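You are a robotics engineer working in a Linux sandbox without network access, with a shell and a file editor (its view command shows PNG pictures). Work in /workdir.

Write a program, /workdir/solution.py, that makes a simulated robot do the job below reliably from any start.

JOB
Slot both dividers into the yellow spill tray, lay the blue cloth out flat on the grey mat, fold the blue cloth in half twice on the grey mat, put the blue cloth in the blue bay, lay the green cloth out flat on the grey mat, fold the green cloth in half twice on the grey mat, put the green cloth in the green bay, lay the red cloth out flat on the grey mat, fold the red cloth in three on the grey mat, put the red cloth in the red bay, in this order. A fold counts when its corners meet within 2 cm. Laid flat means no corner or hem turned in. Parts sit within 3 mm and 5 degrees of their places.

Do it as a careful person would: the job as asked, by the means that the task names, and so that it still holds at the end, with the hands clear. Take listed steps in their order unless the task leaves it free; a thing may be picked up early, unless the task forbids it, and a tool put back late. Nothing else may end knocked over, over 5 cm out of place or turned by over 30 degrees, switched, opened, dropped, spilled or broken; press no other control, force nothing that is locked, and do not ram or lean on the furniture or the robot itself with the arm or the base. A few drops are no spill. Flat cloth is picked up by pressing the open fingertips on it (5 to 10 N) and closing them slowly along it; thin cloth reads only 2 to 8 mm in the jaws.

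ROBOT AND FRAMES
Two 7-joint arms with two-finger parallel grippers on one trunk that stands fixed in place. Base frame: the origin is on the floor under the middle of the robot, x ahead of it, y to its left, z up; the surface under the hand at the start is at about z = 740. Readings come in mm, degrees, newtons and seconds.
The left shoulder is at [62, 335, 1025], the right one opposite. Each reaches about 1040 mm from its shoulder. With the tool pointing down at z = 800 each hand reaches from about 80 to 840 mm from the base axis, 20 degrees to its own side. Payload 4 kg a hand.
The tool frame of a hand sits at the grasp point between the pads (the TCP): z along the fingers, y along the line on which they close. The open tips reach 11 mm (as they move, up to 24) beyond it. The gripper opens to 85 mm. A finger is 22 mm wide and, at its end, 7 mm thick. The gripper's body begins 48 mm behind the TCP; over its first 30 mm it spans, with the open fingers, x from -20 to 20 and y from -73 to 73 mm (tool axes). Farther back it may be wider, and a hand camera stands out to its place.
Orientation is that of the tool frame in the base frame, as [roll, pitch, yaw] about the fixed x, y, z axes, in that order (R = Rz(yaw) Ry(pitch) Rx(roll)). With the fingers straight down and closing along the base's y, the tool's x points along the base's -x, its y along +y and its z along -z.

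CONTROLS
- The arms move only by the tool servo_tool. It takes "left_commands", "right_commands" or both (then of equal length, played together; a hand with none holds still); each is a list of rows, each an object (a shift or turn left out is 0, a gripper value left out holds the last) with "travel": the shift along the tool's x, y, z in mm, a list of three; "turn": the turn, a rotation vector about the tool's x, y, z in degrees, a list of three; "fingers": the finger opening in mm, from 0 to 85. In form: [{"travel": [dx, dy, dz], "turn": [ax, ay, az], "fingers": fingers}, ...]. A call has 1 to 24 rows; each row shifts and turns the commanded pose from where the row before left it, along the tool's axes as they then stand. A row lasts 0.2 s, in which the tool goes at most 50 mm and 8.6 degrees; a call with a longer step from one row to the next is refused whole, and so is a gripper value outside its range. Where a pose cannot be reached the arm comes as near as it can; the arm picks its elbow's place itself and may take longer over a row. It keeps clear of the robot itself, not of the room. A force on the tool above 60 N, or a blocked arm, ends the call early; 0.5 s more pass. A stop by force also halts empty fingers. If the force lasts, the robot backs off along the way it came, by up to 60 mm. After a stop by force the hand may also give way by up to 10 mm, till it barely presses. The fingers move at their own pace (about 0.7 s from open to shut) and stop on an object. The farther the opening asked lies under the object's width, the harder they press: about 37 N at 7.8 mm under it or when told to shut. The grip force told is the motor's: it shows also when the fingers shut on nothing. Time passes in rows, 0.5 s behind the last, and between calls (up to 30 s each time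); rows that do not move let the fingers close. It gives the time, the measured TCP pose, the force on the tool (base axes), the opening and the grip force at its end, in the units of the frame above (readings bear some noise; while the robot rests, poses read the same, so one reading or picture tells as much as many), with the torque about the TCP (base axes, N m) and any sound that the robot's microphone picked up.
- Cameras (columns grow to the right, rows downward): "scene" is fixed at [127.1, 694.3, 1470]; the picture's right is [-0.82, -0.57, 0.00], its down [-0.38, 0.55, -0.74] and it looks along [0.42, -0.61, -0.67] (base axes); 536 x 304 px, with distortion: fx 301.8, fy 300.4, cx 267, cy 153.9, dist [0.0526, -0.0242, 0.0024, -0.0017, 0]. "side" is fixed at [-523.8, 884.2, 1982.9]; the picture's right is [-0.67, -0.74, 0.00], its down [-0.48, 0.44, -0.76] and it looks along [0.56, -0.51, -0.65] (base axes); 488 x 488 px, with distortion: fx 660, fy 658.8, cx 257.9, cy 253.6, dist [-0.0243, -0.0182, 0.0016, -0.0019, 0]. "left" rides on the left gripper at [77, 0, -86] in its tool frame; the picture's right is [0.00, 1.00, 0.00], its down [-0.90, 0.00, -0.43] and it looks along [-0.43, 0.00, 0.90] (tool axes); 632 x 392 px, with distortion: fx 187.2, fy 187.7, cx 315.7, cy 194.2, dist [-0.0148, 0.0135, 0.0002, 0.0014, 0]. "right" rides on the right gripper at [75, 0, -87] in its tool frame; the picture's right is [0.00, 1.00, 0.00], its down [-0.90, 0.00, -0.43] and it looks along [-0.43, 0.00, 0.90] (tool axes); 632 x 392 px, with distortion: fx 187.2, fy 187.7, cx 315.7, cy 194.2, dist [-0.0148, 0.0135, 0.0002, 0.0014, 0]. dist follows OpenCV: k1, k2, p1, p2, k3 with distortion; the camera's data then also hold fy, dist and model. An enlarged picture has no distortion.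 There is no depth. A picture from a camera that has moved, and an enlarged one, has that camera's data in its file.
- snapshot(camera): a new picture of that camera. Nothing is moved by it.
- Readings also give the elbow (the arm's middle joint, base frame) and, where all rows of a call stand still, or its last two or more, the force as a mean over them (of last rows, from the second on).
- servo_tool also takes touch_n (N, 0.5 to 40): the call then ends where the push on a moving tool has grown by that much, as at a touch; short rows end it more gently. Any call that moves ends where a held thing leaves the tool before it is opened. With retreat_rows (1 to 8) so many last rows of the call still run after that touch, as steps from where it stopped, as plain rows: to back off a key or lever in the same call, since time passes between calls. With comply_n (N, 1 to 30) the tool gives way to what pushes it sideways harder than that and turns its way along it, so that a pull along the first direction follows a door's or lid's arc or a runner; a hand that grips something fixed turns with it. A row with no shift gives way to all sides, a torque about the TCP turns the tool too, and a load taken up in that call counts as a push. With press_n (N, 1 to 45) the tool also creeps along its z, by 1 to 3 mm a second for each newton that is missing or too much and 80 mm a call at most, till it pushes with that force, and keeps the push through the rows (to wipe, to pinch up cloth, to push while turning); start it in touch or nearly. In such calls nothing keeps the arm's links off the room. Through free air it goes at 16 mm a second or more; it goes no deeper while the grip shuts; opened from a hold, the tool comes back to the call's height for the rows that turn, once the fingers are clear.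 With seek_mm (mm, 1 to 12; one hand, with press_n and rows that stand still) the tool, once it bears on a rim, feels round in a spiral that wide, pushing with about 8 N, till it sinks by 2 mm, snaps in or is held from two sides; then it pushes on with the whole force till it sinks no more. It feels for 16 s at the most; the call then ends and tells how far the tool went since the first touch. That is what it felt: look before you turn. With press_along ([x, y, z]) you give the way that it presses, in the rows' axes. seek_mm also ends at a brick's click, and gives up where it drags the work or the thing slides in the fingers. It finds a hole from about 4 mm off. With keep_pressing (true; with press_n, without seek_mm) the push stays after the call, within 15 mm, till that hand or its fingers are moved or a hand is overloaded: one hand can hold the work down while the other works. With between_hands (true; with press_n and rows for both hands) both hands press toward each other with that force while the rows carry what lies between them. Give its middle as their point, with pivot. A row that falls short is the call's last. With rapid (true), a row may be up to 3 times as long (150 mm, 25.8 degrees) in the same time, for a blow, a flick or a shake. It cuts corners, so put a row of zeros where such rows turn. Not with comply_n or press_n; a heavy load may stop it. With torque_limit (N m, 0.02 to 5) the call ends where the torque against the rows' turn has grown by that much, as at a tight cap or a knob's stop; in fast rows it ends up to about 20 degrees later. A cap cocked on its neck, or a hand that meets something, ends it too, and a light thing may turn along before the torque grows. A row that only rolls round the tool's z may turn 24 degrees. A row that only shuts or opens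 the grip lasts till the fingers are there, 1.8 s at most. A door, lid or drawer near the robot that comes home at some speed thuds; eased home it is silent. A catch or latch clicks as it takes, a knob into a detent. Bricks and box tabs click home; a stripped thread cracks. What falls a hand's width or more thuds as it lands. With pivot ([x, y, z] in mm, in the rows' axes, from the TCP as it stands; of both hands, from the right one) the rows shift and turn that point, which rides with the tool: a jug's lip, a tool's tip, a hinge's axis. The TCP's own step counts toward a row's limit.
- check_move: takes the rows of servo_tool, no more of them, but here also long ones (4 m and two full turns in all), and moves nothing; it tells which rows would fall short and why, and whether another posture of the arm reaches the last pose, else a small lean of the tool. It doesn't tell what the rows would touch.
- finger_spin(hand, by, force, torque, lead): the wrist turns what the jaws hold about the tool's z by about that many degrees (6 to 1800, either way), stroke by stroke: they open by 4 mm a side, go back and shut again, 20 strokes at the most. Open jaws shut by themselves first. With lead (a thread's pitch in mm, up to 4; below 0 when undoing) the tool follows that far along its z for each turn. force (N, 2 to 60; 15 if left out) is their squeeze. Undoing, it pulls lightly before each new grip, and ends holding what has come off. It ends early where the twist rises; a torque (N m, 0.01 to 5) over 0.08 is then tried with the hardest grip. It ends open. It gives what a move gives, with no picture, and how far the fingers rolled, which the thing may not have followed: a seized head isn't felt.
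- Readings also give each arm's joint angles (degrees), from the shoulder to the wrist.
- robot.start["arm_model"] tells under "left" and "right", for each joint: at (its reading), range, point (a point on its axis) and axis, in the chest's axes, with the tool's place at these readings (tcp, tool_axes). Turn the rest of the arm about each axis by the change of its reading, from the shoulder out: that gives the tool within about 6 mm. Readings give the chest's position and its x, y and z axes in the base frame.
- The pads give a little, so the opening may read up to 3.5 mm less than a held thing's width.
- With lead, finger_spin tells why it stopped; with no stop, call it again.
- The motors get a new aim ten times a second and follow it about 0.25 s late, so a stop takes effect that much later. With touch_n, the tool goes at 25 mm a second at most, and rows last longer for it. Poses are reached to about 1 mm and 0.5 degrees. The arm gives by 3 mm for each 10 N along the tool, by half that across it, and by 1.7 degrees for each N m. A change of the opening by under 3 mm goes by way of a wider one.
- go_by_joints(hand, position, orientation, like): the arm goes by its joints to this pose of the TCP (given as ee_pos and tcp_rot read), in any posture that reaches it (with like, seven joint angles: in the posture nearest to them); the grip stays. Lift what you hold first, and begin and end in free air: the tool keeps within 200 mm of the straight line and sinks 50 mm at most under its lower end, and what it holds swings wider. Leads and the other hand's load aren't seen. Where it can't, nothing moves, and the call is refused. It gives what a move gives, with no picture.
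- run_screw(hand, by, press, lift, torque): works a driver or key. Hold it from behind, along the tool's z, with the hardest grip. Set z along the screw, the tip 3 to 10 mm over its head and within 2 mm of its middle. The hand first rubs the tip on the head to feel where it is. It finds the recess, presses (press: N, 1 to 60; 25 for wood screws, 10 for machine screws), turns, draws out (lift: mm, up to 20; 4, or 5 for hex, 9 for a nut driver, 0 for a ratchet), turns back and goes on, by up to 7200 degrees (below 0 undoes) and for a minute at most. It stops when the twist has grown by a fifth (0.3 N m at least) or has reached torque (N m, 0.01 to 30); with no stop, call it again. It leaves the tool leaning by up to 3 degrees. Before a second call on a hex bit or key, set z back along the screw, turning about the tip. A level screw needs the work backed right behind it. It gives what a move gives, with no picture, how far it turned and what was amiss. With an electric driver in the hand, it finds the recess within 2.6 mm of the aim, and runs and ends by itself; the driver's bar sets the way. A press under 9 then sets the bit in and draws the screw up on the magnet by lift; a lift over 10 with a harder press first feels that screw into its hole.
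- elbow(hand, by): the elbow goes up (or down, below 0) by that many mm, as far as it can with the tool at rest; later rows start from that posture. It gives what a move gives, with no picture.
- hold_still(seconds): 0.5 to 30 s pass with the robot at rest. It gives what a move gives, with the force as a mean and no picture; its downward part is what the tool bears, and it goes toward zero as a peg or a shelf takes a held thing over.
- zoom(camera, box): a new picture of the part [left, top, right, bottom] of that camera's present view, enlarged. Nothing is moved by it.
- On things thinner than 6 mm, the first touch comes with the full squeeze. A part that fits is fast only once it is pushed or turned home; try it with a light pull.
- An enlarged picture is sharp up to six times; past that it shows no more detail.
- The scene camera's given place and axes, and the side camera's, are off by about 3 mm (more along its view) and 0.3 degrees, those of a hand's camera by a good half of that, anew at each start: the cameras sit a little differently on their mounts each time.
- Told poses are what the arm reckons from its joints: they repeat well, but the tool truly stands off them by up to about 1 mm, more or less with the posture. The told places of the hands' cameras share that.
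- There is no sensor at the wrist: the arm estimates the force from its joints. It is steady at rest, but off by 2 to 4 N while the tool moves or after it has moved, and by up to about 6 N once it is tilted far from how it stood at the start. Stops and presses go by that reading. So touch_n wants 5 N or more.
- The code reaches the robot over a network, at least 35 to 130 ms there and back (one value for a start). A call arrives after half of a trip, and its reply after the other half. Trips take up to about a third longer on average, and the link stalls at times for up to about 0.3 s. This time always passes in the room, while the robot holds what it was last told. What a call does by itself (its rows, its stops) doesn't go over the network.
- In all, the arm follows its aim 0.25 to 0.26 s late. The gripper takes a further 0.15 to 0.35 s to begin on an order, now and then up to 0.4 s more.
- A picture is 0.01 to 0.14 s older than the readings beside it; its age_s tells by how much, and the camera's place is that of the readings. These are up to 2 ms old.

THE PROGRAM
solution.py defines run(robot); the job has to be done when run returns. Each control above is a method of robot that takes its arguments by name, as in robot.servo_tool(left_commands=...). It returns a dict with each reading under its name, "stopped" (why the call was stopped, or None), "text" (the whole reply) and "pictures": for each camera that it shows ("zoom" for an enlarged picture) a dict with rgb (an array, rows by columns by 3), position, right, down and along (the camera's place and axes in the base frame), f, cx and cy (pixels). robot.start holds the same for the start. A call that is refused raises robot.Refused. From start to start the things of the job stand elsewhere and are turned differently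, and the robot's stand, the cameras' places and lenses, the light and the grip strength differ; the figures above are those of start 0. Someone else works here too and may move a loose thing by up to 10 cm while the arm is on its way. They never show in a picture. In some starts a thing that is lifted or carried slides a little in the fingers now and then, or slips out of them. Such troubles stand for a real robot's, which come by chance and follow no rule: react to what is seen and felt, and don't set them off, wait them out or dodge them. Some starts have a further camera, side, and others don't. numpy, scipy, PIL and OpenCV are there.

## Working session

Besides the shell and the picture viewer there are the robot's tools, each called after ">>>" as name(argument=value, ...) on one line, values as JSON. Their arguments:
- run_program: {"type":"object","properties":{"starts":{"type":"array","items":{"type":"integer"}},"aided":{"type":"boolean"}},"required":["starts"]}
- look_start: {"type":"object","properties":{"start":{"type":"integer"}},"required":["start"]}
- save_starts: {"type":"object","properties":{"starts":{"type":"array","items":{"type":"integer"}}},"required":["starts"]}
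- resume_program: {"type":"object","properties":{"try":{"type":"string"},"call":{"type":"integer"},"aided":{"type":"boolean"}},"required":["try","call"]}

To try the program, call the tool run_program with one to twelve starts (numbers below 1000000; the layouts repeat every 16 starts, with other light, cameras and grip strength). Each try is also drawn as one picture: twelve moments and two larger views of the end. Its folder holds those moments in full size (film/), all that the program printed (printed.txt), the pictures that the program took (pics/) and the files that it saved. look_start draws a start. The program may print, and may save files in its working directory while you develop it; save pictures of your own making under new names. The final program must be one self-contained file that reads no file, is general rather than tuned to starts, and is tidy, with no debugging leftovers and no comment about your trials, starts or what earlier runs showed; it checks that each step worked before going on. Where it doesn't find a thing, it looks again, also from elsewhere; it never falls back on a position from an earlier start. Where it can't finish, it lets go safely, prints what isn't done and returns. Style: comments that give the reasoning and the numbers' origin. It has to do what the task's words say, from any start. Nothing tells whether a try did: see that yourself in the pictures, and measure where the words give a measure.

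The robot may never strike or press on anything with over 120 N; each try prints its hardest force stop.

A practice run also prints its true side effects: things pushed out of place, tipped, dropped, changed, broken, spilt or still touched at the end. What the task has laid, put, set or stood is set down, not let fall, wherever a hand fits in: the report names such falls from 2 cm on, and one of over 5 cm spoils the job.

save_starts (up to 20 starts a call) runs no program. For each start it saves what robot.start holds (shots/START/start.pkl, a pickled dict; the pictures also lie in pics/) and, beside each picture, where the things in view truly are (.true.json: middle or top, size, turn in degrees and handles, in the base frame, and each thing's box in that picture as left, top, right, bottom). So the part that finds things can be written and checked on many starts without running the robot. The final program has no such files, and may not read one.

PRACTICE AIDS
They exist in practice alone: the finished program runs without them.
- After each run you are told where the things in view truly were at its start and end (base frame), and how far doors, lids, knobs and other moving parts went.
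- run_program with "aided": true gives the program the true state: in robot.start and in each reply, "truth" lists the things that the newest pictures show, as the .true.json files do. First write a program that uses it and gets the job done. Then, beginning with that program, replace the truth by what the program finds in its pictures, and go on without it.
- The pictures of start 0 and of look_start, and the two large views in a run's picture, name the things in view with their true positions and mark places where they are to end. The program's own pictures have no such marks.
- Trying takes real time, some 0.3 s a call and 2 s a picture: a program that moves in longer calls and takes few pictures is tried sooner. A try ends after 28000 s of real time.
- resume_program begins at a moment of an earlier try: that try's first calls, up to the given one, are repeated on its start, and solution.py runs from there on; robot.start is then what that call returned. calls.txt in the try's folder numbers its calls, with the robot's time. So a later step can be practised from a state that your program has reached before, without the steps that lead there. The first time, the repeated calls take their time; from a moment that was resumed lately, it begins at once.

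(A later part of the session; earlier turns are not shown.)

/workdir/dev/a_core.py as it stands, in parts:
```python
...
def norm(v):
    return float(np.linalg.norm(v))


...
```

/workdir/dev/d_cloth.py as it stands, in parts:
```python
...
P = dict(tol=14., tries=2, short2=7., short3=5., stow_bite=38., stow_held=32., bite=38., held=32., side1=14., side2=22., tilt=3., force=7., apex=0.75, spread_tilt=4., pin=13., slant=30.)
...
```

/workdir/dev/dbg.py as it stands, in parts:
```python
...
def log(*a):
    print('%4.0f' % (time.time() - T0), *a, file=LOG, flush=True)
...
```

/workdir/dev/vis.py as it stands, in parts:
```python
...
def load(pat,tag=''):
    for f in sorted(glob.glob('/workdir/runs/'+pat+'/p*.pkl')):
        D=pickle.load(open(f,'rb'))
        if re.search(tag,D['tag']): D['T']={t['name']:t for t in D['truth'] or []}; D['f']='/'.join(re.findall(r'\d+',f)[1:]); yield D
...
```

View /tmp/m.png

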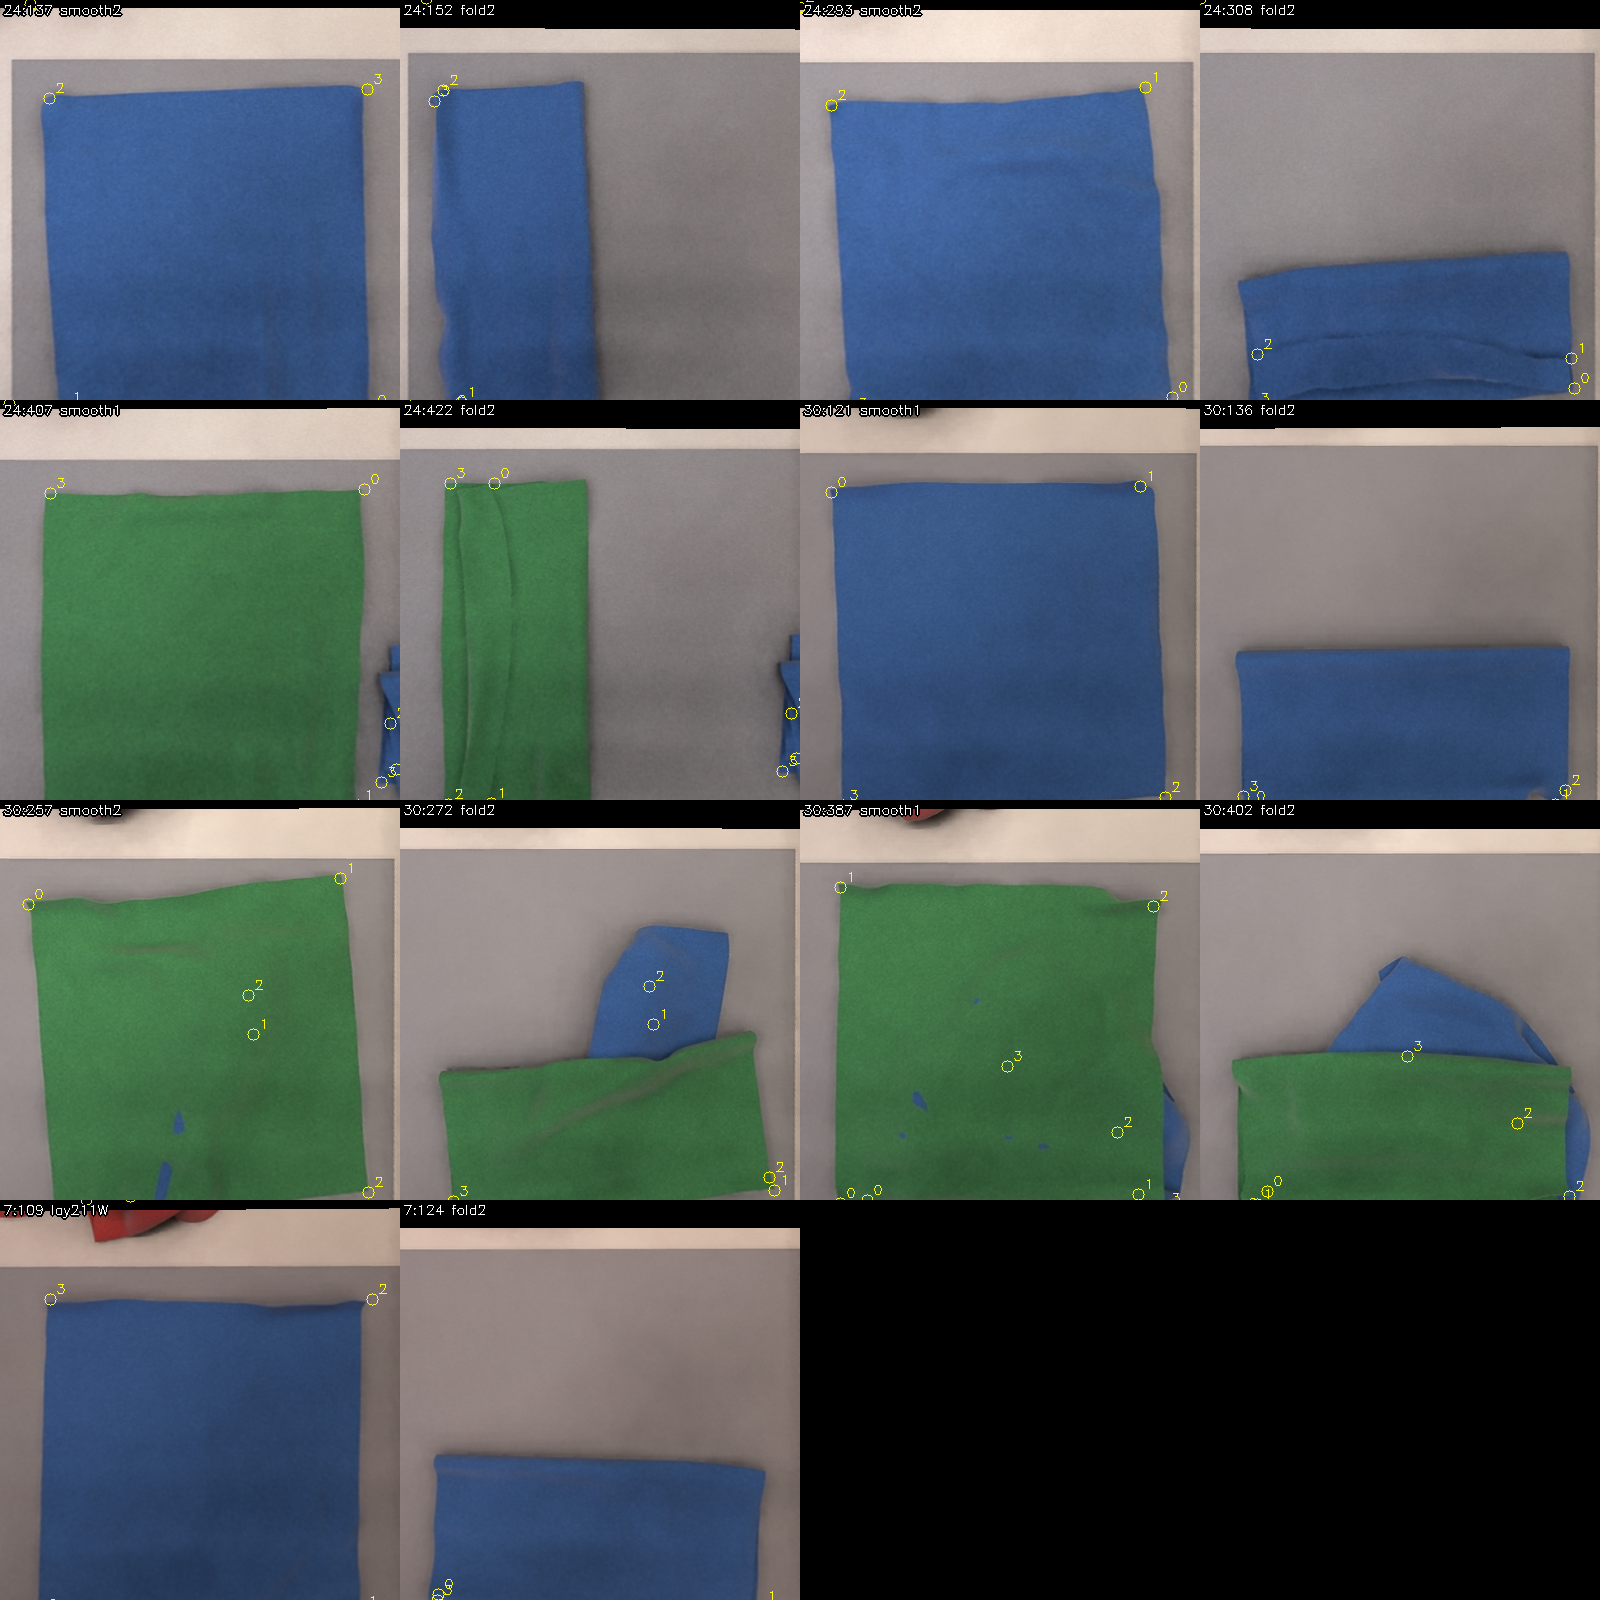

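```bash
cd /workdir; cat > dev/trace.py <<'E'
import sys,re,json,numpy as np
# trace.py opname rundirs: corner offsets of each fold in the fold's own frame (along travel, outward, z), call by call
np.set_printoptions(linewidth=220)
for d in sys.argv[2:]:
    t=open(d+'/log.txt').read(); blks=t.split(' OP ')
    for bi,blk in enumerate(blks):
        if not blk.startswith(sys.argv[1]) or 'corner in tool' not in blk: continue
        L=blk.split('\n'); Ks=[];P=[]
        for i,l in enumerate(L):
            if re.match(r' *\d+ +K \[',l):
                Ks.append(np.array(json.loads(l.split('K ')[1]),float)); P.append(L[i-1])
        K0=Ks[0]; mv=np.linalg.norm(Ks[-1]-K0,axis=1); m=np.argsort(-mv)[:2]; s=[k for k in range(4) if k not in m]
        a=(Ks[-1]-K0)[m,:2].mean(0); a/=np.linalg.norm(a); n=np.array([-a[1],a[0]])
        m=sorted(m,key=lambda k:K0[k,:2]@n); s=sorted(s,key=lambda k:K0[k,:2]@n)
        print(d.split('start')[1],bi,'dir',a.round(),'z0',K0[m,2]-741,K0[s,2]-741,end=' ')
        ci=[i for i,l in enumerate(L) if 'corner in tool' in l][0]; first=sum(1 for l in L[:ci] if re.match(r' *\d+ +K \[',l))-1
        print(re.findall(r'gap=([\d.]+)',P[first]),end=' ')
        for j in (first,first+2,-3):
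            K=Ks[j]; print('|',*['%3d,%3d,%2d'%((K[i]-K[k])[:2]@a,(K[i]-K[k])[:2]@n,K[i,2]-741) for i,k in zip(m,s)],end=' ')
        print('| base',*['%d'%((Ks[-1][k]-K0[k])[:2]@a) for k in s])
E
python3 dev/trace.py fold2 runs/032_*; python3 dev/trace.py fold4 runs/032_*
```

```text
0 14 dir [-1.  0.] z0 [12.  7.] [3. 1.] ['3.2', '2.0'] | -31,  1,20 -21,  0,18 |   0,  5, 5  -4,  0, 9 |   4, 10, 4  -3,  0, 8 | base 1 0
1 19 dir [-1.  0.] z0 [ 1. 14.] [1. 9.] ['2.6', '3.5'] | -20,  3, 9 -26,  0,19 |  -7,  2,14  -9, -6, 7 |   4,  1,14  -3,-12, 6 | base -3 3
2 13 dir [-1.  0.] z0 [9. 1.] [2. 1.] ['2.0', '2.4'] | -27,  5,20 -24,-10,12 | -11,  0, 5  -9, -7,18 | -14,  0, 6   3, -6,15 | base 0 -2
20 19 dir [-0.  1.] z0 [6. 1.] [1. 2.] ['3.2', '2.4'] | -26,  8, 4 -26, -4,20 | -10,  7,24 -13, -3,13 |  12,  5, 6  -4, -2,16 | base 1 0
20 31 dir [-1.  0.] z0 [11. 12.] [ 2. 14.] ['8.0', '2.0'] | -33, 16,17 -22,  1,20 | -15, 17,16 -16,  2, 8 | -10, 14, 9 -17,  4, 8 | base 0 7
24 15 dir [-0.  1.] z0 [ 4. 12.] [1. 2.] ['3.2', '3.2'] | -25,  4,14 -23,  3,18 |  -1,  4,16  -1,  3,16 |   5,  9, 8   7,  5, 3 | base 1 1
24 27 dir [-1. -0.] z0 [15.  7.] [3. 1.] ['2.2', '7.6'] | -27, 14,33 -25,-10,13 | -23, 15,45 -38, -8,19 | -43,  7, 3 -29, -3,14 | base 3 0
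24 36 dir [-0.  1.] z0 [ 3. 13.] [1. 4.] ['3.2', '2.2'] | -24,  6,14 -26, -3,18 | -35,  4,18 -36, -1,13 | -31,  3, 4 -36, -1, 5 | base 0 0
28 14 dir [0. 1.] z0 [ 5. 15.] [3. 1.] ['2.7', '2.7'] | -26,  8, 4 -26,  4,20 | -17,  6,18  -6, -1, 3 |  -9,  4,13   0,  1, 3 | base -1 2
30 15 dir [-1. -0.] z0 [11.  1.] [2. 1.] ['2.9', '2.9'] | -25,  6,19 -27,-10, 6 |  -7,  6,20 -32, -9,11 |   9,  4, 1   4,-10,12 | base -2 0
30 25 dir [-1. -0.] z0 [12.  1.] [1. 1.] ['3.2', '2.9'] | -19,  9, 4 -24, -3,13 |  29,  9, 4  -5,  0,16 |  32, 14, 0   2,  0,14 | base -5 -3
30 35 dir [-1. -0.] z0 [15.  1.] [ 8. 30.] ['2.9', '2.3'] | -25,  6,19 -26,  8, 6 | -10,  3,10 -28,  9,14 |  -6, 12, 8 -18,  7,14 | base 15 24
4 20 dir [-1. -0.] z0 [13. 16.] [3. 1.] ['3.1', '3.6'] | -32,  0,25 -25, -2,21 |   3, -1, 1  -2,  1, 4 |  23,  4, 1 -10,  0, 4 | base 0 2
4 28 dir [-1. -0.] z0 [14. 13.] [1. 1.] ['3.1', '2.9'] | -30, -4,27 -23,-22,23 | -10, -5, 3  -1, -6, 4 |   7,  0, 1  -3, -9, 4 | base 2 -4
5 16 dir [-0.  1.] z0 [10. 12.] [14. 12.] ['2.8', '2.0'] | -17,  0,15 -18,  0,18 |  -3,  3, 6   1, -2,12 |  -4,  2, 7   9, -1, 4 | base 20 0
5 24 dir [0. 1.] z0 [ 9. 11.] [12. 15.] ['2.8', '2.4'] | -28, 17,18 -25,  3,17 |  -5, 17,23   4,  2, 3 |   3,  6, 9  10,  2, 2 | base 2 -1
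5 35 dir [-1. -0.] z0 [ 6. 14.] [4. 1.] ['3.2', '2.8'] | -24,  1,14 -26,  1,18 | -25,  2,19 -17,  0,22 |   5, 12, 1   1,  0, 2 | base 0 2
7 16 dir [-1.  0.] z0 [12. 12.] [ 1. 11.] ['3.1', '2.9'] | -28,  4,18 -21,  0,18 | -15,  5,20 -13, -3,20 |   4,  0, 2  25, -7, 0 | base -1 13
0 15 dir [0. 1.] z0 [8. 1.] [1. 4.] ['3.6', '8.5'] | -41,  4,18 -34,  4,12 |  -4,  1,22 -27, -1,23 |   1,  2,16 -18,  0,22 | base 0 9
1 20 dir [-0.  1.] z0 [6. 6.] [ 1. 13.] ['3.2', '9.6'] | -41, 16,24 -31,  4,15 |  -7, 16,23 -22,  1,20 |   1, 18,23  -5,  0,16 | base 0 3
2 14 dir [0. 1.] z0 [ 1. 15.] [5. 2.] ['6.9', '2.8'] | -36, -2, 8 -37, -4,30 | -21, -2,20   1, -4,14 |  -9,  4,17   4, -4, 7 | base 0 0
20 20 dir [-1. -0.] z0 [6. 1.] [ 2. 14.] ['4.0', '4.4'] | -49,  3,14 -33,  6,13 |  -1, -1,25 -23, 13,18 |   4, -6,19 -15,  9,20 | base 0 0
24 16 dir [-1. -0.] z0 [10.  1.] [3. 1.] ['4.7', '3.2'] | -36,  5,36 -29, -4,10 |   0,  5,20 -23,  0,18 |  -1, -3, 8 -12, -7,26 | base 2 2
24 28 dir [-0.  1.] z0 [15.  1.] [7. 3.] ['3.2', '7.2'] | -32, 28,43 -43, -1, 8 |   5, 27,13 -34,  1,23 |   6, 24,10 -16,  3,21 | base 3 0
24 37 dir [ 1. -0.] z0 [8. 4.] [4. 1.] ['7.9', '3.2'] | -36,  7,37 -42, -2, 8 |  -4,  8,13 -34, -3,22 |  -3, 10, 9 -16, -2,16 | base 3 0
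28 15 dir [-1.  0.] z0 [ 3. 14.] [1. 3.] ['4.3', '3.5'] | -33,  0, 9 -33,  0,18 | -28,  3,20 -14,  3,24 | -13,  2,20  -2,  2,21 | base 0 0
30 16 dir [-0.  1.] z0 [ 1. 12.] [2. 1.] ['3.2', '2.9'] | -37, -2,10 -32,-16,42 | -20, -3,22  11, -7,15 | -10,  0,18  11, -6, 6 | base 0 -1
30 26 dir [-0.  1.] z0 [ 1. 13.] [1. 0.] ['3.6', '3.2'] | -35, 16,10 -30, -3,19 | -22, 14,19   1, -6,17 |  -9, 15,16   9, -6,14 | base 0 4
4 21 dir [-0.  1.] z0 [5. 1.] [1. 1.] ['3.1', '3.1'] | -39, 10,40 -40,-18,12 |   2, 11,21 -24,-18,26 |  23, 22, 2  11,-11,16 | base 0 3
4 29 dir [-0.  1.] z0 [5. 1.] [3. 1.] ['5.2', '4.4'] | -35,  0,18 -36, -9,10 | -19, -2,22 -36,-11,20 | -11,  1,20 -15,-24,19 | base 4 0
5 25 dir [-1.  0.] z0 [9. 6.] [2. 6.] ['3.2', '2.8'] | -23,  1,21 -24, -3,17 |   6,  3,21 -10, -6,23 |  18,  1, 8  -1, -9,15 | base -5 0
5 36 dir [-0.  1.] z0 [1. 1.] [1. 1.] ['4.1', '6.4'] | -40,  1, 6 -30, 12,19 | -27, -4,24   8, 11,22 |   6, 10,18  21, 15,13 | base 0 -1
7 17 dir [0. 1.] z0 [2. 0.] [1. 2.] ['7.7', '4.1'] | -34, -2,11 -43, 20,27 | -18, -4,18  -5, 15,12 |  -9,  1,15  -5, 14, 9 | base 0 1
```

```bash
cd /workdir; grep -n "def drag_out" -A28 dev/old2_d_cloth.py; grep -n "def lay_flat" -A45 dev/old2_d_cloth.py; python3 -c "import mujoco" ; pip list 2>/dev/null | head -40; which gcc g++ cc
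```

```text
134:    def drag_out(self, point, inward):
135-        """Lift the cloth by one place till it hangs free, and trail it across the mat."""
136-        x, choices = np.clip(self.mat[0], 400, 450), []
137-        for turned, (hand, side) in itertools.product((0, 45, -45, 90), (('left', 1), ('right', -1))):
138-            direction = along(heading(inward) + turned)
139-            grip = Grip(point - 22 * direction, direction, 44, outside=0)
140-            swing = wrap(-90 - heading(direction), 180)
141-            path = ((330, norm(self.size)), (20, 90), (-120, 8)) if side > 0 else ((-190, norm(self.size) + 10), (60, 100), (200, 8))
142-            track = [(point, 150, 0)] + [(vec(x, self.mat[1] + y), z, swing) for y, z in path]
143-            choices.append((abs(turned) / 3 + 40 * (side < 0), {hand: (grip, track)}, None))
144-        plan = self.plan(choices)
145-        if plan is None:
146-            return False
147-        if self.pinch(plan[0]):
148-            self.carry(plan[0], 42)
149-            hand = next(iter(plan[0]))
150-            self.rig.set_fingers([hand], 40)
151-            self.rig.move({hand: (self.rig.pos(hand) + 75 * UP, None)})
152-            self.place, self.held = self.mat + 45 * Y, self.rig.pos(hand)[:2]
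153-        return True
154-
155-    def lay(self, grips, spacing, hem):
156-        """Lift the cloth by two places of a hem, the first at a corner and the second `spacing` mm
157-        along it, and trail it onto the mat. `hem` is the hem's length if both are at corners."""
158-        choices = []
159-        for ahead, pair in itertools.product((X, -Y), (grips, grips[::-1])):
160-            swing = wrap(heading(ahead) + 90 - heading(pair[0].point - pair[1].point))
161-            # The mat is longer along y, and so the cloth is to lie.
162-            wide, deep = self.size[::-1] if ahead[0] else self.size
234:    def lay_flat(self):
235-        smoothed, dragged = False, False
236-        for _ in range(12):
237-            shape = self.look()
238-            sides, corners = self.flaws(shape)
239-            if sides < 18 and self.on_mat(shape) and shape.area > 0.92 * self.size.prod():
240-                if sides < 15 and corners.max() < (10 if smoothed else 6):
241-                    return shape
242-                if not smoothed:
243-                    self.smooth([(q, unit(q - shape.centre)) for q, m in zip(shape.quad, corners) if m > 5])
244-                    smoothed = True
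245-                    continue
246-            smoothed = False
247-            if dragged:
248-                # What hung lowest is a corner of the cloth's own, and what was held is bunched up.
249-                for corner in shape.corners:
250-                    distance = norm(corner['tip'] - self.held)
251-                    corner['doubt'] *= 0.5 if distance > 0.82 * norm(self.size) else 2 if distance < 50 else 1
252-            # Dragging by one corner again and again rolls the cloth up, so after it any hem will do.
253-            hems = [h for h in self.hems(shape) if h[0] > (-50 if dragged else 50)]
254-            dragged = not any(self.lay(*h[1:]) for h in hems[:8])
255-            if dragged:
256-                for corner in sorted(shape.corners, key=lambda c: c['doubt']):
257-                    inward = unit(corner['sides'][1] + corner['sides'][-1])
258-                    if self.drag_out(corner['tip'] + 18 * inward, inward):
259-                        break
260-        raise Trouble('the %s cloth does not lie flat' % self.colour)
261-
262-    # -- folding and stowing
263-
264-    def fold(self, a, b, to_a, to_b, layers, double=False):
265-        """Take the edge a-b (the cloth lies to its left) over to to_a-to_b, where `layers` will then lie."""
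266-        e, to_e = unit(b - a), unit(to_b - to_a)
267-        swing, reach = wrap(heading(to_e) - heading(e)), norm(to_a + to_b - a - b) / 2
268-        spread = norm(b - a) / 2 - (P['side2'] if double else 14)
269-        jobs = []
270-        for offset in (-spread, spread):
271-            edge = (a + b) / 2 + offset * e
272-            # Of two layers, a leaning finger lets the lower hem slip through; at the crease (far side) that does no harm.
273-            grip = Grip(edge, normal(e), P['bite2'] if double else P['bite'], pinned=double or P['push'], lean_cost=3 if double and offset * e[0] < 0 else 0.5)
274-            end = (to_a + to_b) / 2 + offset * to_e - (grip.bite + P['flop']) * normal(to_e)
275-            low = 2 * layers + 4
276-            jobs.append((grip, [(grip.point + share * (end - grip.point), z, swing * share)
277-                                for share, z in ((0.08, 30), (0.5, P['apex'] * reach / 2), (0.9, low + 22), (1, low))]))
278-        plan = self.plan([(0, dict(zip(order, jobs)), normal(to_e)) for order in (HANDS, HANDS[::-1])])
279-        if plan is None or not self.pinch(plan[0]):which: no gcc in (/usr/local/sbin:/usr/local/bin:/usr/sbin:/usr/bin:/sbin:/bin)
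which: no g++ in (/usr/local/sbin:/usr/local/bin:/usr/sbin:/usr/bin:/sbin:/bin)
which: no cc in (/usr/local/sbin:/usr/local/bin:/usr/sbin:/usr/bin:/sbin:/bin)
```

```bash
cd /workdir; grep -v "   K " runs/032_start28/log.txt | awk '/OP begin blue/{f=1} f' | head -125 | sed -E "s/q=\[[^]]*\]//g; s/F=\[[^]]*\]//g; s/\{'press_n': ([0-9.]+)\}/p\1/; s/ +/ /g" | cut -c1-130 | tail -85; for d in runs/032_*; do echo $d $(stat -c %y $d/solution.py | cut -c12-19) $(stat -c %y $d/log.txt | cut -c12-19) $(tail -1 $d/log.txt | cut -c1-5); done
```

```text
 433 #99 t=235.8 L p=[361.3 -69.5 797.6] gap=0.0 R p=[588.3 -67.5 798.2] gap=0.0 
 435 #100 t=236.8 L p=[362.2 -69.4 767.5] gap=0.0 R p=[588.1 -65.9 768.6] gap=0.0 
 442 #101 t=239.0 p5.0 L p=[362.1 -69.6 767. ] gap=0.0 R p=[588.2 -65.8 767.9] gap=0.0 
 454 #102 t=242.5 p5.0 L p=[362.5 -94.1 765. ] gap=52.6 R p=[588.4 -89.8 766.2] gap=52.6 
 457 #103 t=243.5 L p=[362.1 -94.8 833. ] gap=52.3 R p=[588. -92. 834.5] gap=52.3 
 460 #104 t=246.5 L p=[ 445.2 10.6 1051.2] gap=52.3 R p=[ 421.1 -369.8 958.8] gap=52.3 
 461 #105 zoom left lay225W
 462 STATE 0.98 756.0 edges [256. 252. 243. 254.] diag 356 355 [[614, 137, 744], [362, 142, 742], [349, -100, 756], [602, -119, 74
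 462 SEEN 64661 [258. 256. 250. 254.] [0. 4. 0. 6.] [[348, -105], [606, -118], [612, 138], [363, 149]] EXT [261. 262.]
 462 OP smooth1
 462 PLAN [('left', 0)]
 469 #106 t=251.6 L p=[395.9 111.6 835.6] gap=0.0 R p=[ 418.7 -370.1 960.7] gap=52.3 
 471 #107 t=252.5 L p=[396. 111.3 800.9] gap=0.0 
 472 #108 t=253.3 L p=[396.3 111.2 797.1] gap=0.0 
 473 #109 t=254.1 L p=[396.6 111.1 797.2] gap=0.0 
 475 #110 t=255.3 L p=[397.3 109.8 768. ] gap=0.0 
 483 #111 t=257.5 p5.0 L p=[397.4 109.9 766.6] gap=0.0 
 494 #112 t=260.9 p5.0 L p=[380.1 129. 764.8] gap=52.3 
 496 #113 t=262.0 L p=[379.9 129.7 833. ] gap=51.9 
 500 #114 t=266.4 L p=[ 448.5 12.9 1050.2] gap=51.9 R p=[ 420.8 -369.9 960.9] gap=52.3 
 502 #115 zoom left smooth1
 502 STATE 0.99 756.0 edges [256. 253. 245. 254.] diag 356 357 [[614, 137, 744], [361, 144, 742], [349, -100, 756], [602, -119, 74
 502 SEEN 64728 [258. 257. 250. 253.] [0. 4. 1. 3.] [[348, -105], [605, -118], [612, 138], [363, 148]] EXT [261. 262.]
 502 OP fold2
 503 PLAN [('left', 3), ('right', 3)]
 511 #116 t=273.4 L p=[361.1 -91.4 836.7] gap=46.0 R p=[ 591.3 -105.6 836. ] gap=46.4 
 515 #117 t=275.2 L p=[363.3 -90.7 766.9] gap=46.0 R p=[ 592.5 -103.9 765.5] gap=46.4 
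 523 #118 t=277.4 p7.0 L p=[363.3 -92.1 763.8] gap=46.8 R p=[ 592.5 -103.5 765.2] gap=46.8 
 536 #119 t=280.5 p7.0 L p=[364.6 -72.2 766.9] gap=2.7 R p=[594.8 -83.7 767.7] gap=2.7 
 552 #120 t=283.7 L p=[371.5 119.3 770.8] gap=2.7 R p=[598.9 108.6 770. ] gap=2.7 
 552 corner in tool left [15.5 -0.6 9.8] right [ 6.3 0.8 24.9]
 559 #121 t=285.1 L p=[372.5 131.6 771.1] gap=27.7 R p=[599.8 120.5 769.8] gap=28.1 
 562 #122 t=286.1 L p=[372. 131.4 798.6] gap=27.7 R p=[599.2 120.8 796.9] gap=27.7 
 564 #123 t=287.1 L p=[371. 106. 799.8] gap=27.7 R p=[598. 95.4 799.5] gap=27.7 
 566 #124 t=288.7 L p=[370.7 106.1 799.6] gap=0.0 R p=[598.5 94.6 799.8] gap=0.0 
 569 #125 t=289.7 L p=[370.8 106.9 769.9] gap=0.0 R p=[598.3 95.4 770.4] gap=0.0 
 579 #126 t=292.0 p5.0 L p=[371.3 106.7 768. ] gap=0.0 R p=[598.6 95.6 769. ] gap=0.0 
 594 #127 t=295.4 p5.0 L p=[372.3 131.4 766.1] gap=52.3 R p=[599.9 121.2 767.4] gap=53.0 
 598 #128 t=296.4 L p=[372.3 132.2 834.2] gap=52.3 R p=[599.4 122. 834. ] gap=52.6 
 604 #129 t=301.9 L p=[ 449.3 13.6 1053.6] gap=52.3 R p=[ 420.4 -369.7 960.6] gap=52.6 
 605 #130 zoom left fold2
 606 STATE 0.5 755.0 edges [ 14. 253. 3. 251.] diag 255 249 [[615, 135, 744], [362, 146, 742], [360, 146, 744], [610, 127, 755]]
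 606 SEEN 31948 [254. 129. 256. 121.] [0. 1. 1. 4.] [[354, 26], [607, 8], [613, 137], [357, 147]] EXT [132. 259.]
 606 OP fold4
 606 PLAN [('right', 16), ('left', 3)]
 612 #131 t=306.8 L p=[598.8 115.3 835.5] gap=46.0 R p=[595.3 24.1 836. ] gap=46.4 
 615 #132 t=308.0 L p=[598.9 115.6 766.3] gap=46.0 R p=[594.1 23.1 769.2] gap=46.4 
 623 #133 t=310.2 p7.0 L p=[598.9 115.6 763.9] gap=46.4 R p=[595.6 24.4 766.9] gap=46.8 
 639 #134 t=313.2 p7.0 L p=[579. 115.1 767.6] gap=4.3 R p=[575.8 26.6 770.3] gap=3.5 
 655 #135 t=316.4 L p=[393. 127.7 775. ] gap=4.3 R p=[389.8 36.1 774.8] gap=3.5 
 655 corner in tool right [-98.6 -2.8 44.2] left [15.4 1.6 15.9]
 661 #136 t=317.8 L p=[381.2 129.3 773.5] gap=28.5 R p=[377.6 36.3 774.3] gap=27.7 
 664 #137 t=318.8 L p=[381.2 129.3 801.9] gap=28.5 R p=[377.6 35.9 802.1] gap=27.7 
 666 #138 t=320.4 L p=[406. 127.2 803. ] gap=28.5 R p=[403.3 36.6 806.1] gap=27.7 
 668 #139 t=321.8 L p=[406. 127.2 803. ] gap=0.0 R p=[403.2 36.5 806.1] gap=0.0 
 670 #140 t=322.8 L p=[406. 127.4 774.5] gap=0.0 R p=[402.6 35.5 775.9] gap=0.0 
 681 #141 t=325.1 p5.0 L p=[406.1 127.4 769.7] gap=0.0 R p=[402. 37.1 770.9] gap=0.0 
 695 #142 t=328.5 p5.0 L p=[380.3 127.8 767.6] gap=51.9 R p=[376.3 39.5 768.9] gap=52.6 
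 698 #143 t=330.3 L p=[380.1 128.4 835.6] gap=51.5 R p=[376.5 39.4 837.4] gap=52.3 
 703 #144 t=334.3 L p=[ 451.3 80.2 1055.3] gap=51.5 R p=[ 420.8 -369.8 959.6] gap=52.3 
 704 #145 zoom left fold4
 705 STATE 0.26 761.0 edges [12. 22. 2. 17.] diag 21 19 [[373, 143, 760], [361, 146, 742], [360, 145, 744], [361, 142, 761]]
 705 SEEN 16173 [125. 127. 129. 127.] [3. 1. 1. 4.] [[353, 21], [478, 16], [485, 143], [357, 149]] EXT [134. 130.]
 705 OP stow
 705 PLAN [('right', 3)]
 709 #146 t=338.9 L p=[421.4 349.8 960.1] gap=51.5 R p=[415.7 30.8 837.1] gap=46.4 
 712 #147 t=340.6 R p=[416.3 33.1 765.5] gap=46.4 
 718 #148 t=342.9 p7.0 R p=[416.1 33.7 765. ] gap=46.8 
 731 #149 t=345.9 p7.0 R p=[417.9 54.1 769.2] gap=5.9 
 761 #150 t=351.0 R p=[ 420.9 -305.4 773.1] gap=3.9 
 761 corner in tool right [-45.7 -89.9 12.8]
 771 #151 t=352.5 R p=[ 420.9 -305.2 772.3] gap=30.0 
 778 #152 t=353.8 R p=[ 421. -304.9 863.2] gap=30.0 
 780 #153 t=356.0 L p=[419.2 351. 959.8] gap=51.5 R p=[ 387.9 -274.9 1021.7] gap=30.0 
 781 #154 zoom right stow
 782 STATE 0.26 772.0 edges [13. 22. 5. 21.] diag 24 22 [[381, -207, 764], [371, -202, 745], [367, -205, 745], [369, -212, 765]]
 782 SEEN 15430 [121. 125. 130. 125.] [4. 7. 4. 6.] [[355, -329], [475, -344], [497, -220], [368, -205]] EXT [133. 129.]
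 782 BAY [[-40, 65], [-50, 70], [-54, 67], [-52, 60]] [ 507. -340. 757. -90. 0.]
 782 OP begin green
 784 #155 t=358.6 L p=[ 599.4 240.6 1098.8] gap=51.5 R p=[ 419.8 -370.2 959.8] gap=30.0 
 786 #156 snapshot left begin green
 787 #157 t=359.8 L p=[ 647.4 275.1 1051.7] gap=51.5 R p=[ 419.8 -369.1 959.7] gap=30.0 
 788 #158 zoom left begin green
 789 STATE 0.26 788.0 edges [109. 83. 121. 81.] diag 41 183 [[691, 299, 741], [761, 256, 754], [657, 317, 755], [582, 290, 741]]
 789 SEEN 16155 [ 76. 190. 141. 150.] [ 1. 12. 24. 5.] [[585, 282], [592, 206], [782, 213], [723, 341]] EXT [135. 177.]
runs/032_start0 15:33:39 16:04:23 1843
runs/032_start1 15:33:11 16:00:48 1655
runs/032_start11 15:33:36 15:55:12 1294
runs/032_start2 15:33:09 15:44:56 705
runs/032_start20 15:33:11 16:10:17 2225
runs/032_start24 15:33:38 16:19:34 2755
runs/032_start28 15:33:11 16:10:43 2251
runs/032_start30 15:33:11 16:19:32 2780
runs/032_start4 15:33:38 16:22:09 2909
runs/032_start5 15:33:38 16:39:57 3978
runs/032_start7 15:33:11 16:05:27 1934
runs/032_start9 15:33:37 15:47:15 818
```

```bash
cd /workdir; cat dev/old_halve.py; cat dev/x10.py dev/x11.py dev/x12.py dev/x13.py | cut -c1-220; ls runs | sed 's/_start.*//' | uniq -c | tr '\n' ' '
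```

```text
    def halve(self, grips, middle, ahead, half, end):
        """Lift the cloth by grips on the line on which it is to be folded, so that both halves
        hang down, and trail them onto the mat, the crease going ahead to the place `end`."""
        jobs, hang = [], half - 20
        swing = wrap(heading(normal(ahead)) - heading(grips[0].point - grips[-1].point), 180) if len(grips) > 1 else 0
        for grip in grips:
            aside = turn_about(UP, swing)[:2, :2] @ (grip.point - middle)
            aside = aside - ahead * (aside @ ahead)
            back = heading(-ahead)
            track = [(grip.point, hang + 15, 0)]
            track += [(end + aside - (20 + s * hang) * ahead, 5 + z * hang, swing, slant, back) for s, z, slant in (
                (1.15, 1.1, 0), (0.95, 0.9, 0), (0.6, 0.6, 10), (0.2, 0.25, P['slant']), (0, 0.03, P['slant']))]
            jobs.append((grip, track))
        orders = (HANDS, HANDS[::-1]) if len(grips) > 1 else (HANDS[:1], HANDS[1:])
        plan = self.plan([(0, dict(zip(order, jobs)), None) for order in orders])
        if plan is None or not self.pinch(plan[0]):
            return False
        self.carry(plan[0], 25)
        rig = self.rig
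        rig.set_fingers(plan[0], 20)
        rig.move({h: [(rig.pos(h) + vec(25 * ahead, 18), None), (rig.pos(h) + vec(25 * ahead, 90), None)] for h in plan[0]}, step=25)
        self.place = end - half / 2 * ahead
        return True

hook(Cloth, 'pinch', after=lambda s, r, jobs: peek(s.rig, 'shut', None, hands=list(jobs)))
hook(Cloth, 'carry', after=lambda s, r, jobs, step: peek(s.rig, 'end', vec(s.mat, 760), hands=list(jobs)))
def ridge(point, across, w=44): return Grip(point - w / 2 * across, across, w, outside=0)
def fold1(C, s):
    Q = s.edge(Y); a, b = (Q[0] + Q[1]) / 2, (Q[2] + Q[3]) / 2; e = unit(b - a)
    op('fold1'); return C.halve([ridge(a + 16 * e, normal(e)), ridge(b - 16 * e, normal(e))], (a + b) / 2, -X, 130, C.mat - 65 * X)
def run(robot):
    rig = make_rig(robot); room = Room(rig)
    C = Cloth(rig, room, 'blue', SIZES['blue']); C.place = C.mat
    s = C.look()
    fold1(C, s); s = C.look(radius=170, height=3)
    peek(rig, 'after', vec(C.mat, 760))
def run(robot):
    rig = make_rig(robot); room = Room(rig)
    C = Cloth(rig, room, 'blue', SIZES['blue']); C.place = C.mat
    s = C.look(radius=170, height=3)
    Q = s.edge(-X); c = (Q[0] + Q[1]) / 2; e = normal(unit(Q[1] - Q[0]))
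    g = ridge(c + 10 * e, normal(e), 66)
    rot = hand_down(heading(e))
    jobs = {'right': (g, [tip_pose(g.point, C.z, rot)])}
    log(C.pinch(jobs))
    mid = vec(c + 65 * e, 760)
    rig.move({'left': side_pose(rig, 'left', mid, -75)})
    p0 = rig.pos('right')
    for h in (0, 30, 60, 125):
        rig.move({'right': (p0 + h * UP, None)}, step=20)
        shot(rig, 'left', mid, 110, 'h%d' % h); shot(rig, 'right', mid, 60, 'h%d' % h); state('blue')
    peek(rig, 'up', mid)
hook(Cloth, 'pinch', after=lambda s, r, jobs: peek(s.rig, 'shut', vec(s.mat, 760), hands=list(jobs)))
def carry(self, jobs, step):
    self.rig.follow({h: poses[1:2] for h, (_, poses) in jobs.items()}, step)
    peek(self.rig, 'up', vec(self.mat, 810), hands=list(jobs)); state(self.colour)
    self.rig.follow({h: poses[2:] for h, (_, poses) in jobs.items()}, step)
Cloth.carry = carry
def run(robot):
    rig = make_rig(robot); room = Room(rig)
    C = Cloth(rig, room, 'blue', SIZES['blue']); C.place = C.mat
    s = C.look(radius=170, height=3)
    Q = s.edge(-X); c = (Q[0] + Q[1]) / 2; m = (Q[2] + Q[3]) / 2; e = unit(m - c)
    op('fold2'); log(C.halve([Grip(m - 8 * e, -e, 32, pinned=True, outside=12, lean_cost=3), ridge(c + 10 * e, normal(e), 36)], (m + c) / 2, Y, 130, C.mat + 65 * Y))
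    s = C.look(radius=150, height=5)
    peek(rig, 'after', vec(C.mat, 760))
def run(robot):
    rig = make_rig(robot); room = Room(rig)
    C = Cloth(rig, room, 'blue', SIZES['blue']); C.place = C.mat + vec(-65, 65)
    s = C.look(radius=150, height=5)
    Q = s.edge(-Y); op('iron'); C.iron(Q[0], Q[1], 4)
    s = C.look(radius=150, height=5)
    profiles(rig, room, s, [('left', 0)], 'p2')
    Q = s.edge(-Y); op('stow'); C.slide_in(Q[0], Q[1], norm(Q[2] - Q[1]), vec(TRUTH['blue bay']['top']))
    C.look(hand='right', in_tray=True, radius=120, height=8)
      1 002       1 003       6 004       5 005       3 006       2 007       3 008      10 009       6 010       1 011       1 012       1 013       1 014       1 015       1 016       1 017       1 018       1 019       6 020       1 021       1 022       1 023       1 024       1 025       1 026       1 027       1 028       4 029       6 030      12 031      12 032 
```

```bash
cd /workdir; for r in 021 022 023 024 025 026 027 028; do for d in runs/${r}_*; do echo == $d; grep -E "OP|STATE" $d/log.txt | sed -E 's/^ *[0-9]+ //; s/ +/ /g; s/diag [0-9]+ [0-9]+//' | cut -c1-140; done; done; for f in runs/02[1-8]_*/p*.pkl; do python3 - $f <<'E'
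import sys,pickle
print(sys.argv[1][5:].replace('_start','/').replace('.pkl',''),pickle.load(open(sys.argv[1],'rb'))['tag'],end='; ')
E
done
```

```text
== runs/021_start1
STATE 0.98 755.0 edges [243. 255. 244. 258.]  [[597, 135, 754], [598, -120, 753], [354, -125, 755], [354, 133, 754]]
OP fold1
STATE 0.5 755.0 edges [ 25. 257. 25. 258.]  [[539, 139, 754], [540, -118, 755], [519, -123, 742], [518, 135, 742]]
== runs/022_start1
== runs/023_start1
STATE 0.5 755.0 edges [ 25. 257. 25. 258.]  [[539, 139, 754], [540, -118, 755], [519, -123, 742], [518, 135, 742]]
== runs/024_start1
STATE 0.5 755.0 edges [ 25. 257. 25. 258.]  [[539, 139, 754], [540, -118, 755], [519, -123, 742], [518, 135, 742]]
STATE 0.43 766.0 edges [ 19. 241. 24. 252.]  [[515, 129, 756], [506, -112, 762], [514, -122, 742], [502, 130, 742]]
STATE 0.42 785.0 edges [ 21. 240. 22. 250.]  [[511, 129, 756], [503, -111, 759], [512, -121, 742], [496, 128, 742]]
STATE 0.37 818.0 edges [ 19. 222. 21. 233.]  [[492, 122, 756], [494, -100, 758], [497, -113, 742], [479, 119, 742]]
STATE 0.2 882.0 edges [ 45. 96. 26. 123.]  [[472, 63, 743], [473, -33, 752], [463, -55, 742], [427, 63, 742]]
== runs/025_start1
STATE 0.5 755.0 edges [ 25. 257. 25. 258.]  [[539, 139, 754], [540, -118, 755], [519, -123, 742], [518, 135, 742]]
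OP fold2
STATE 0.17 872.0 edges [ 79. 173. 48. 95.]  [[495, 98, 799], [519, -73, 798], [517, -48, 757], [507, 45, 742]]
== runs/026_start1
STATE 0.98 755.0 edges [243. 255. 244. 258.]  [[597, 135, 754], [598, -120, 753], [354, -125, 755], [354, 133, 754]]
OP fold1
STATE 0.52 755.0 edges [ 3. 254. 3. 258.]  [[352, 130, 749], [348, -124, 751], [346, -125, 749], [351, 133, 748]]
OP fold2
STATE 0.52 755.0 edges [ 3. 254. 3. 258.]  [[352, 130, 749], [348, -124, 751], [346, -125, 749], [351, 133, 748]]
== runs/027_start1
STATE 0.52 755.0 edges [ 3. 254. 3. 258.]  [[352, 130, 749], [348, -124, 751], [346, -125, 749], [351, 133, 748]]
OP fold2
STATE 0.28 759.0 edges [ 3. 19. 16. 15.]  [[354, 129, 744], [353, 145, 755], [346, 131, 756], [353, 132, 743]]
OP stow
STATE 0.25 773.0 edges [29. 25. 16. 30.]  [[347, -232, 745], [349, -211, 758], [344, -226, 759], [366, -210, 746]]
== runs/028_start1
STATE 0.28 759.0 edges [ 3. 19. 16. 15.]  [[354, 129, 744], [353, 145, 755], [346, 131, 756], [353, 132, 743]]
OP iron
STATE 0.26 757.0 edges [ 4. 20. 17. 13.]  [[355, 129, 744], [357, 146, 755], [352, 130, 756], [353, 132, 743]]
OP stow
STATE 0.24 775.0 edges [ 7. 16. 12. 18.]  [[354, -214, 748], [359, -209, 762], [355, -220, 759], [356, -207, 747]]
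021/1/p002 ; 021/1/p006 shut; 021/1/p007 shut; 021/1/p009 end; 021/1/p010 end; 021/1/p011 end; 021/1/p017 fold1; 021/1/p018 after; 022/1/p002 prof; 022/1/p004 ; 022/1/p006 prof; 022/1/p009 prof; 023/1/p002 ; 024/1/p002 ; 024/1/p008 h0; 024/1/p009 h0; 024/1/p011 h30; 024/1/p012 h30; 024/1/p014 h60; 024/1/p015 h60; 024/1/p017 h125; 024/1/p018 h125; 024/1/p019 up; 025/1/p002 ; 025/1/p007 shut; 025/1/p008 shut; 025/1/p009 shut; 025/1/p011 up; 025/1/p012 up; 025/1/p013 up; 026/1/p002 ; 026/1/p017 fold1; 026/1/p020 p1; 026/1/p028 fold2; 026/1/p031 p2; 026/1/p036 p2; 027/1/p002 ; 027/1/p019 fold2; 027/1/p022 p2; 027/1/p027 p2; 027/1/p038 stow; 028/1/p002 ; 028/1/p008 iron; 028/1/p011 p2; 028/1/p021 stow; 
```

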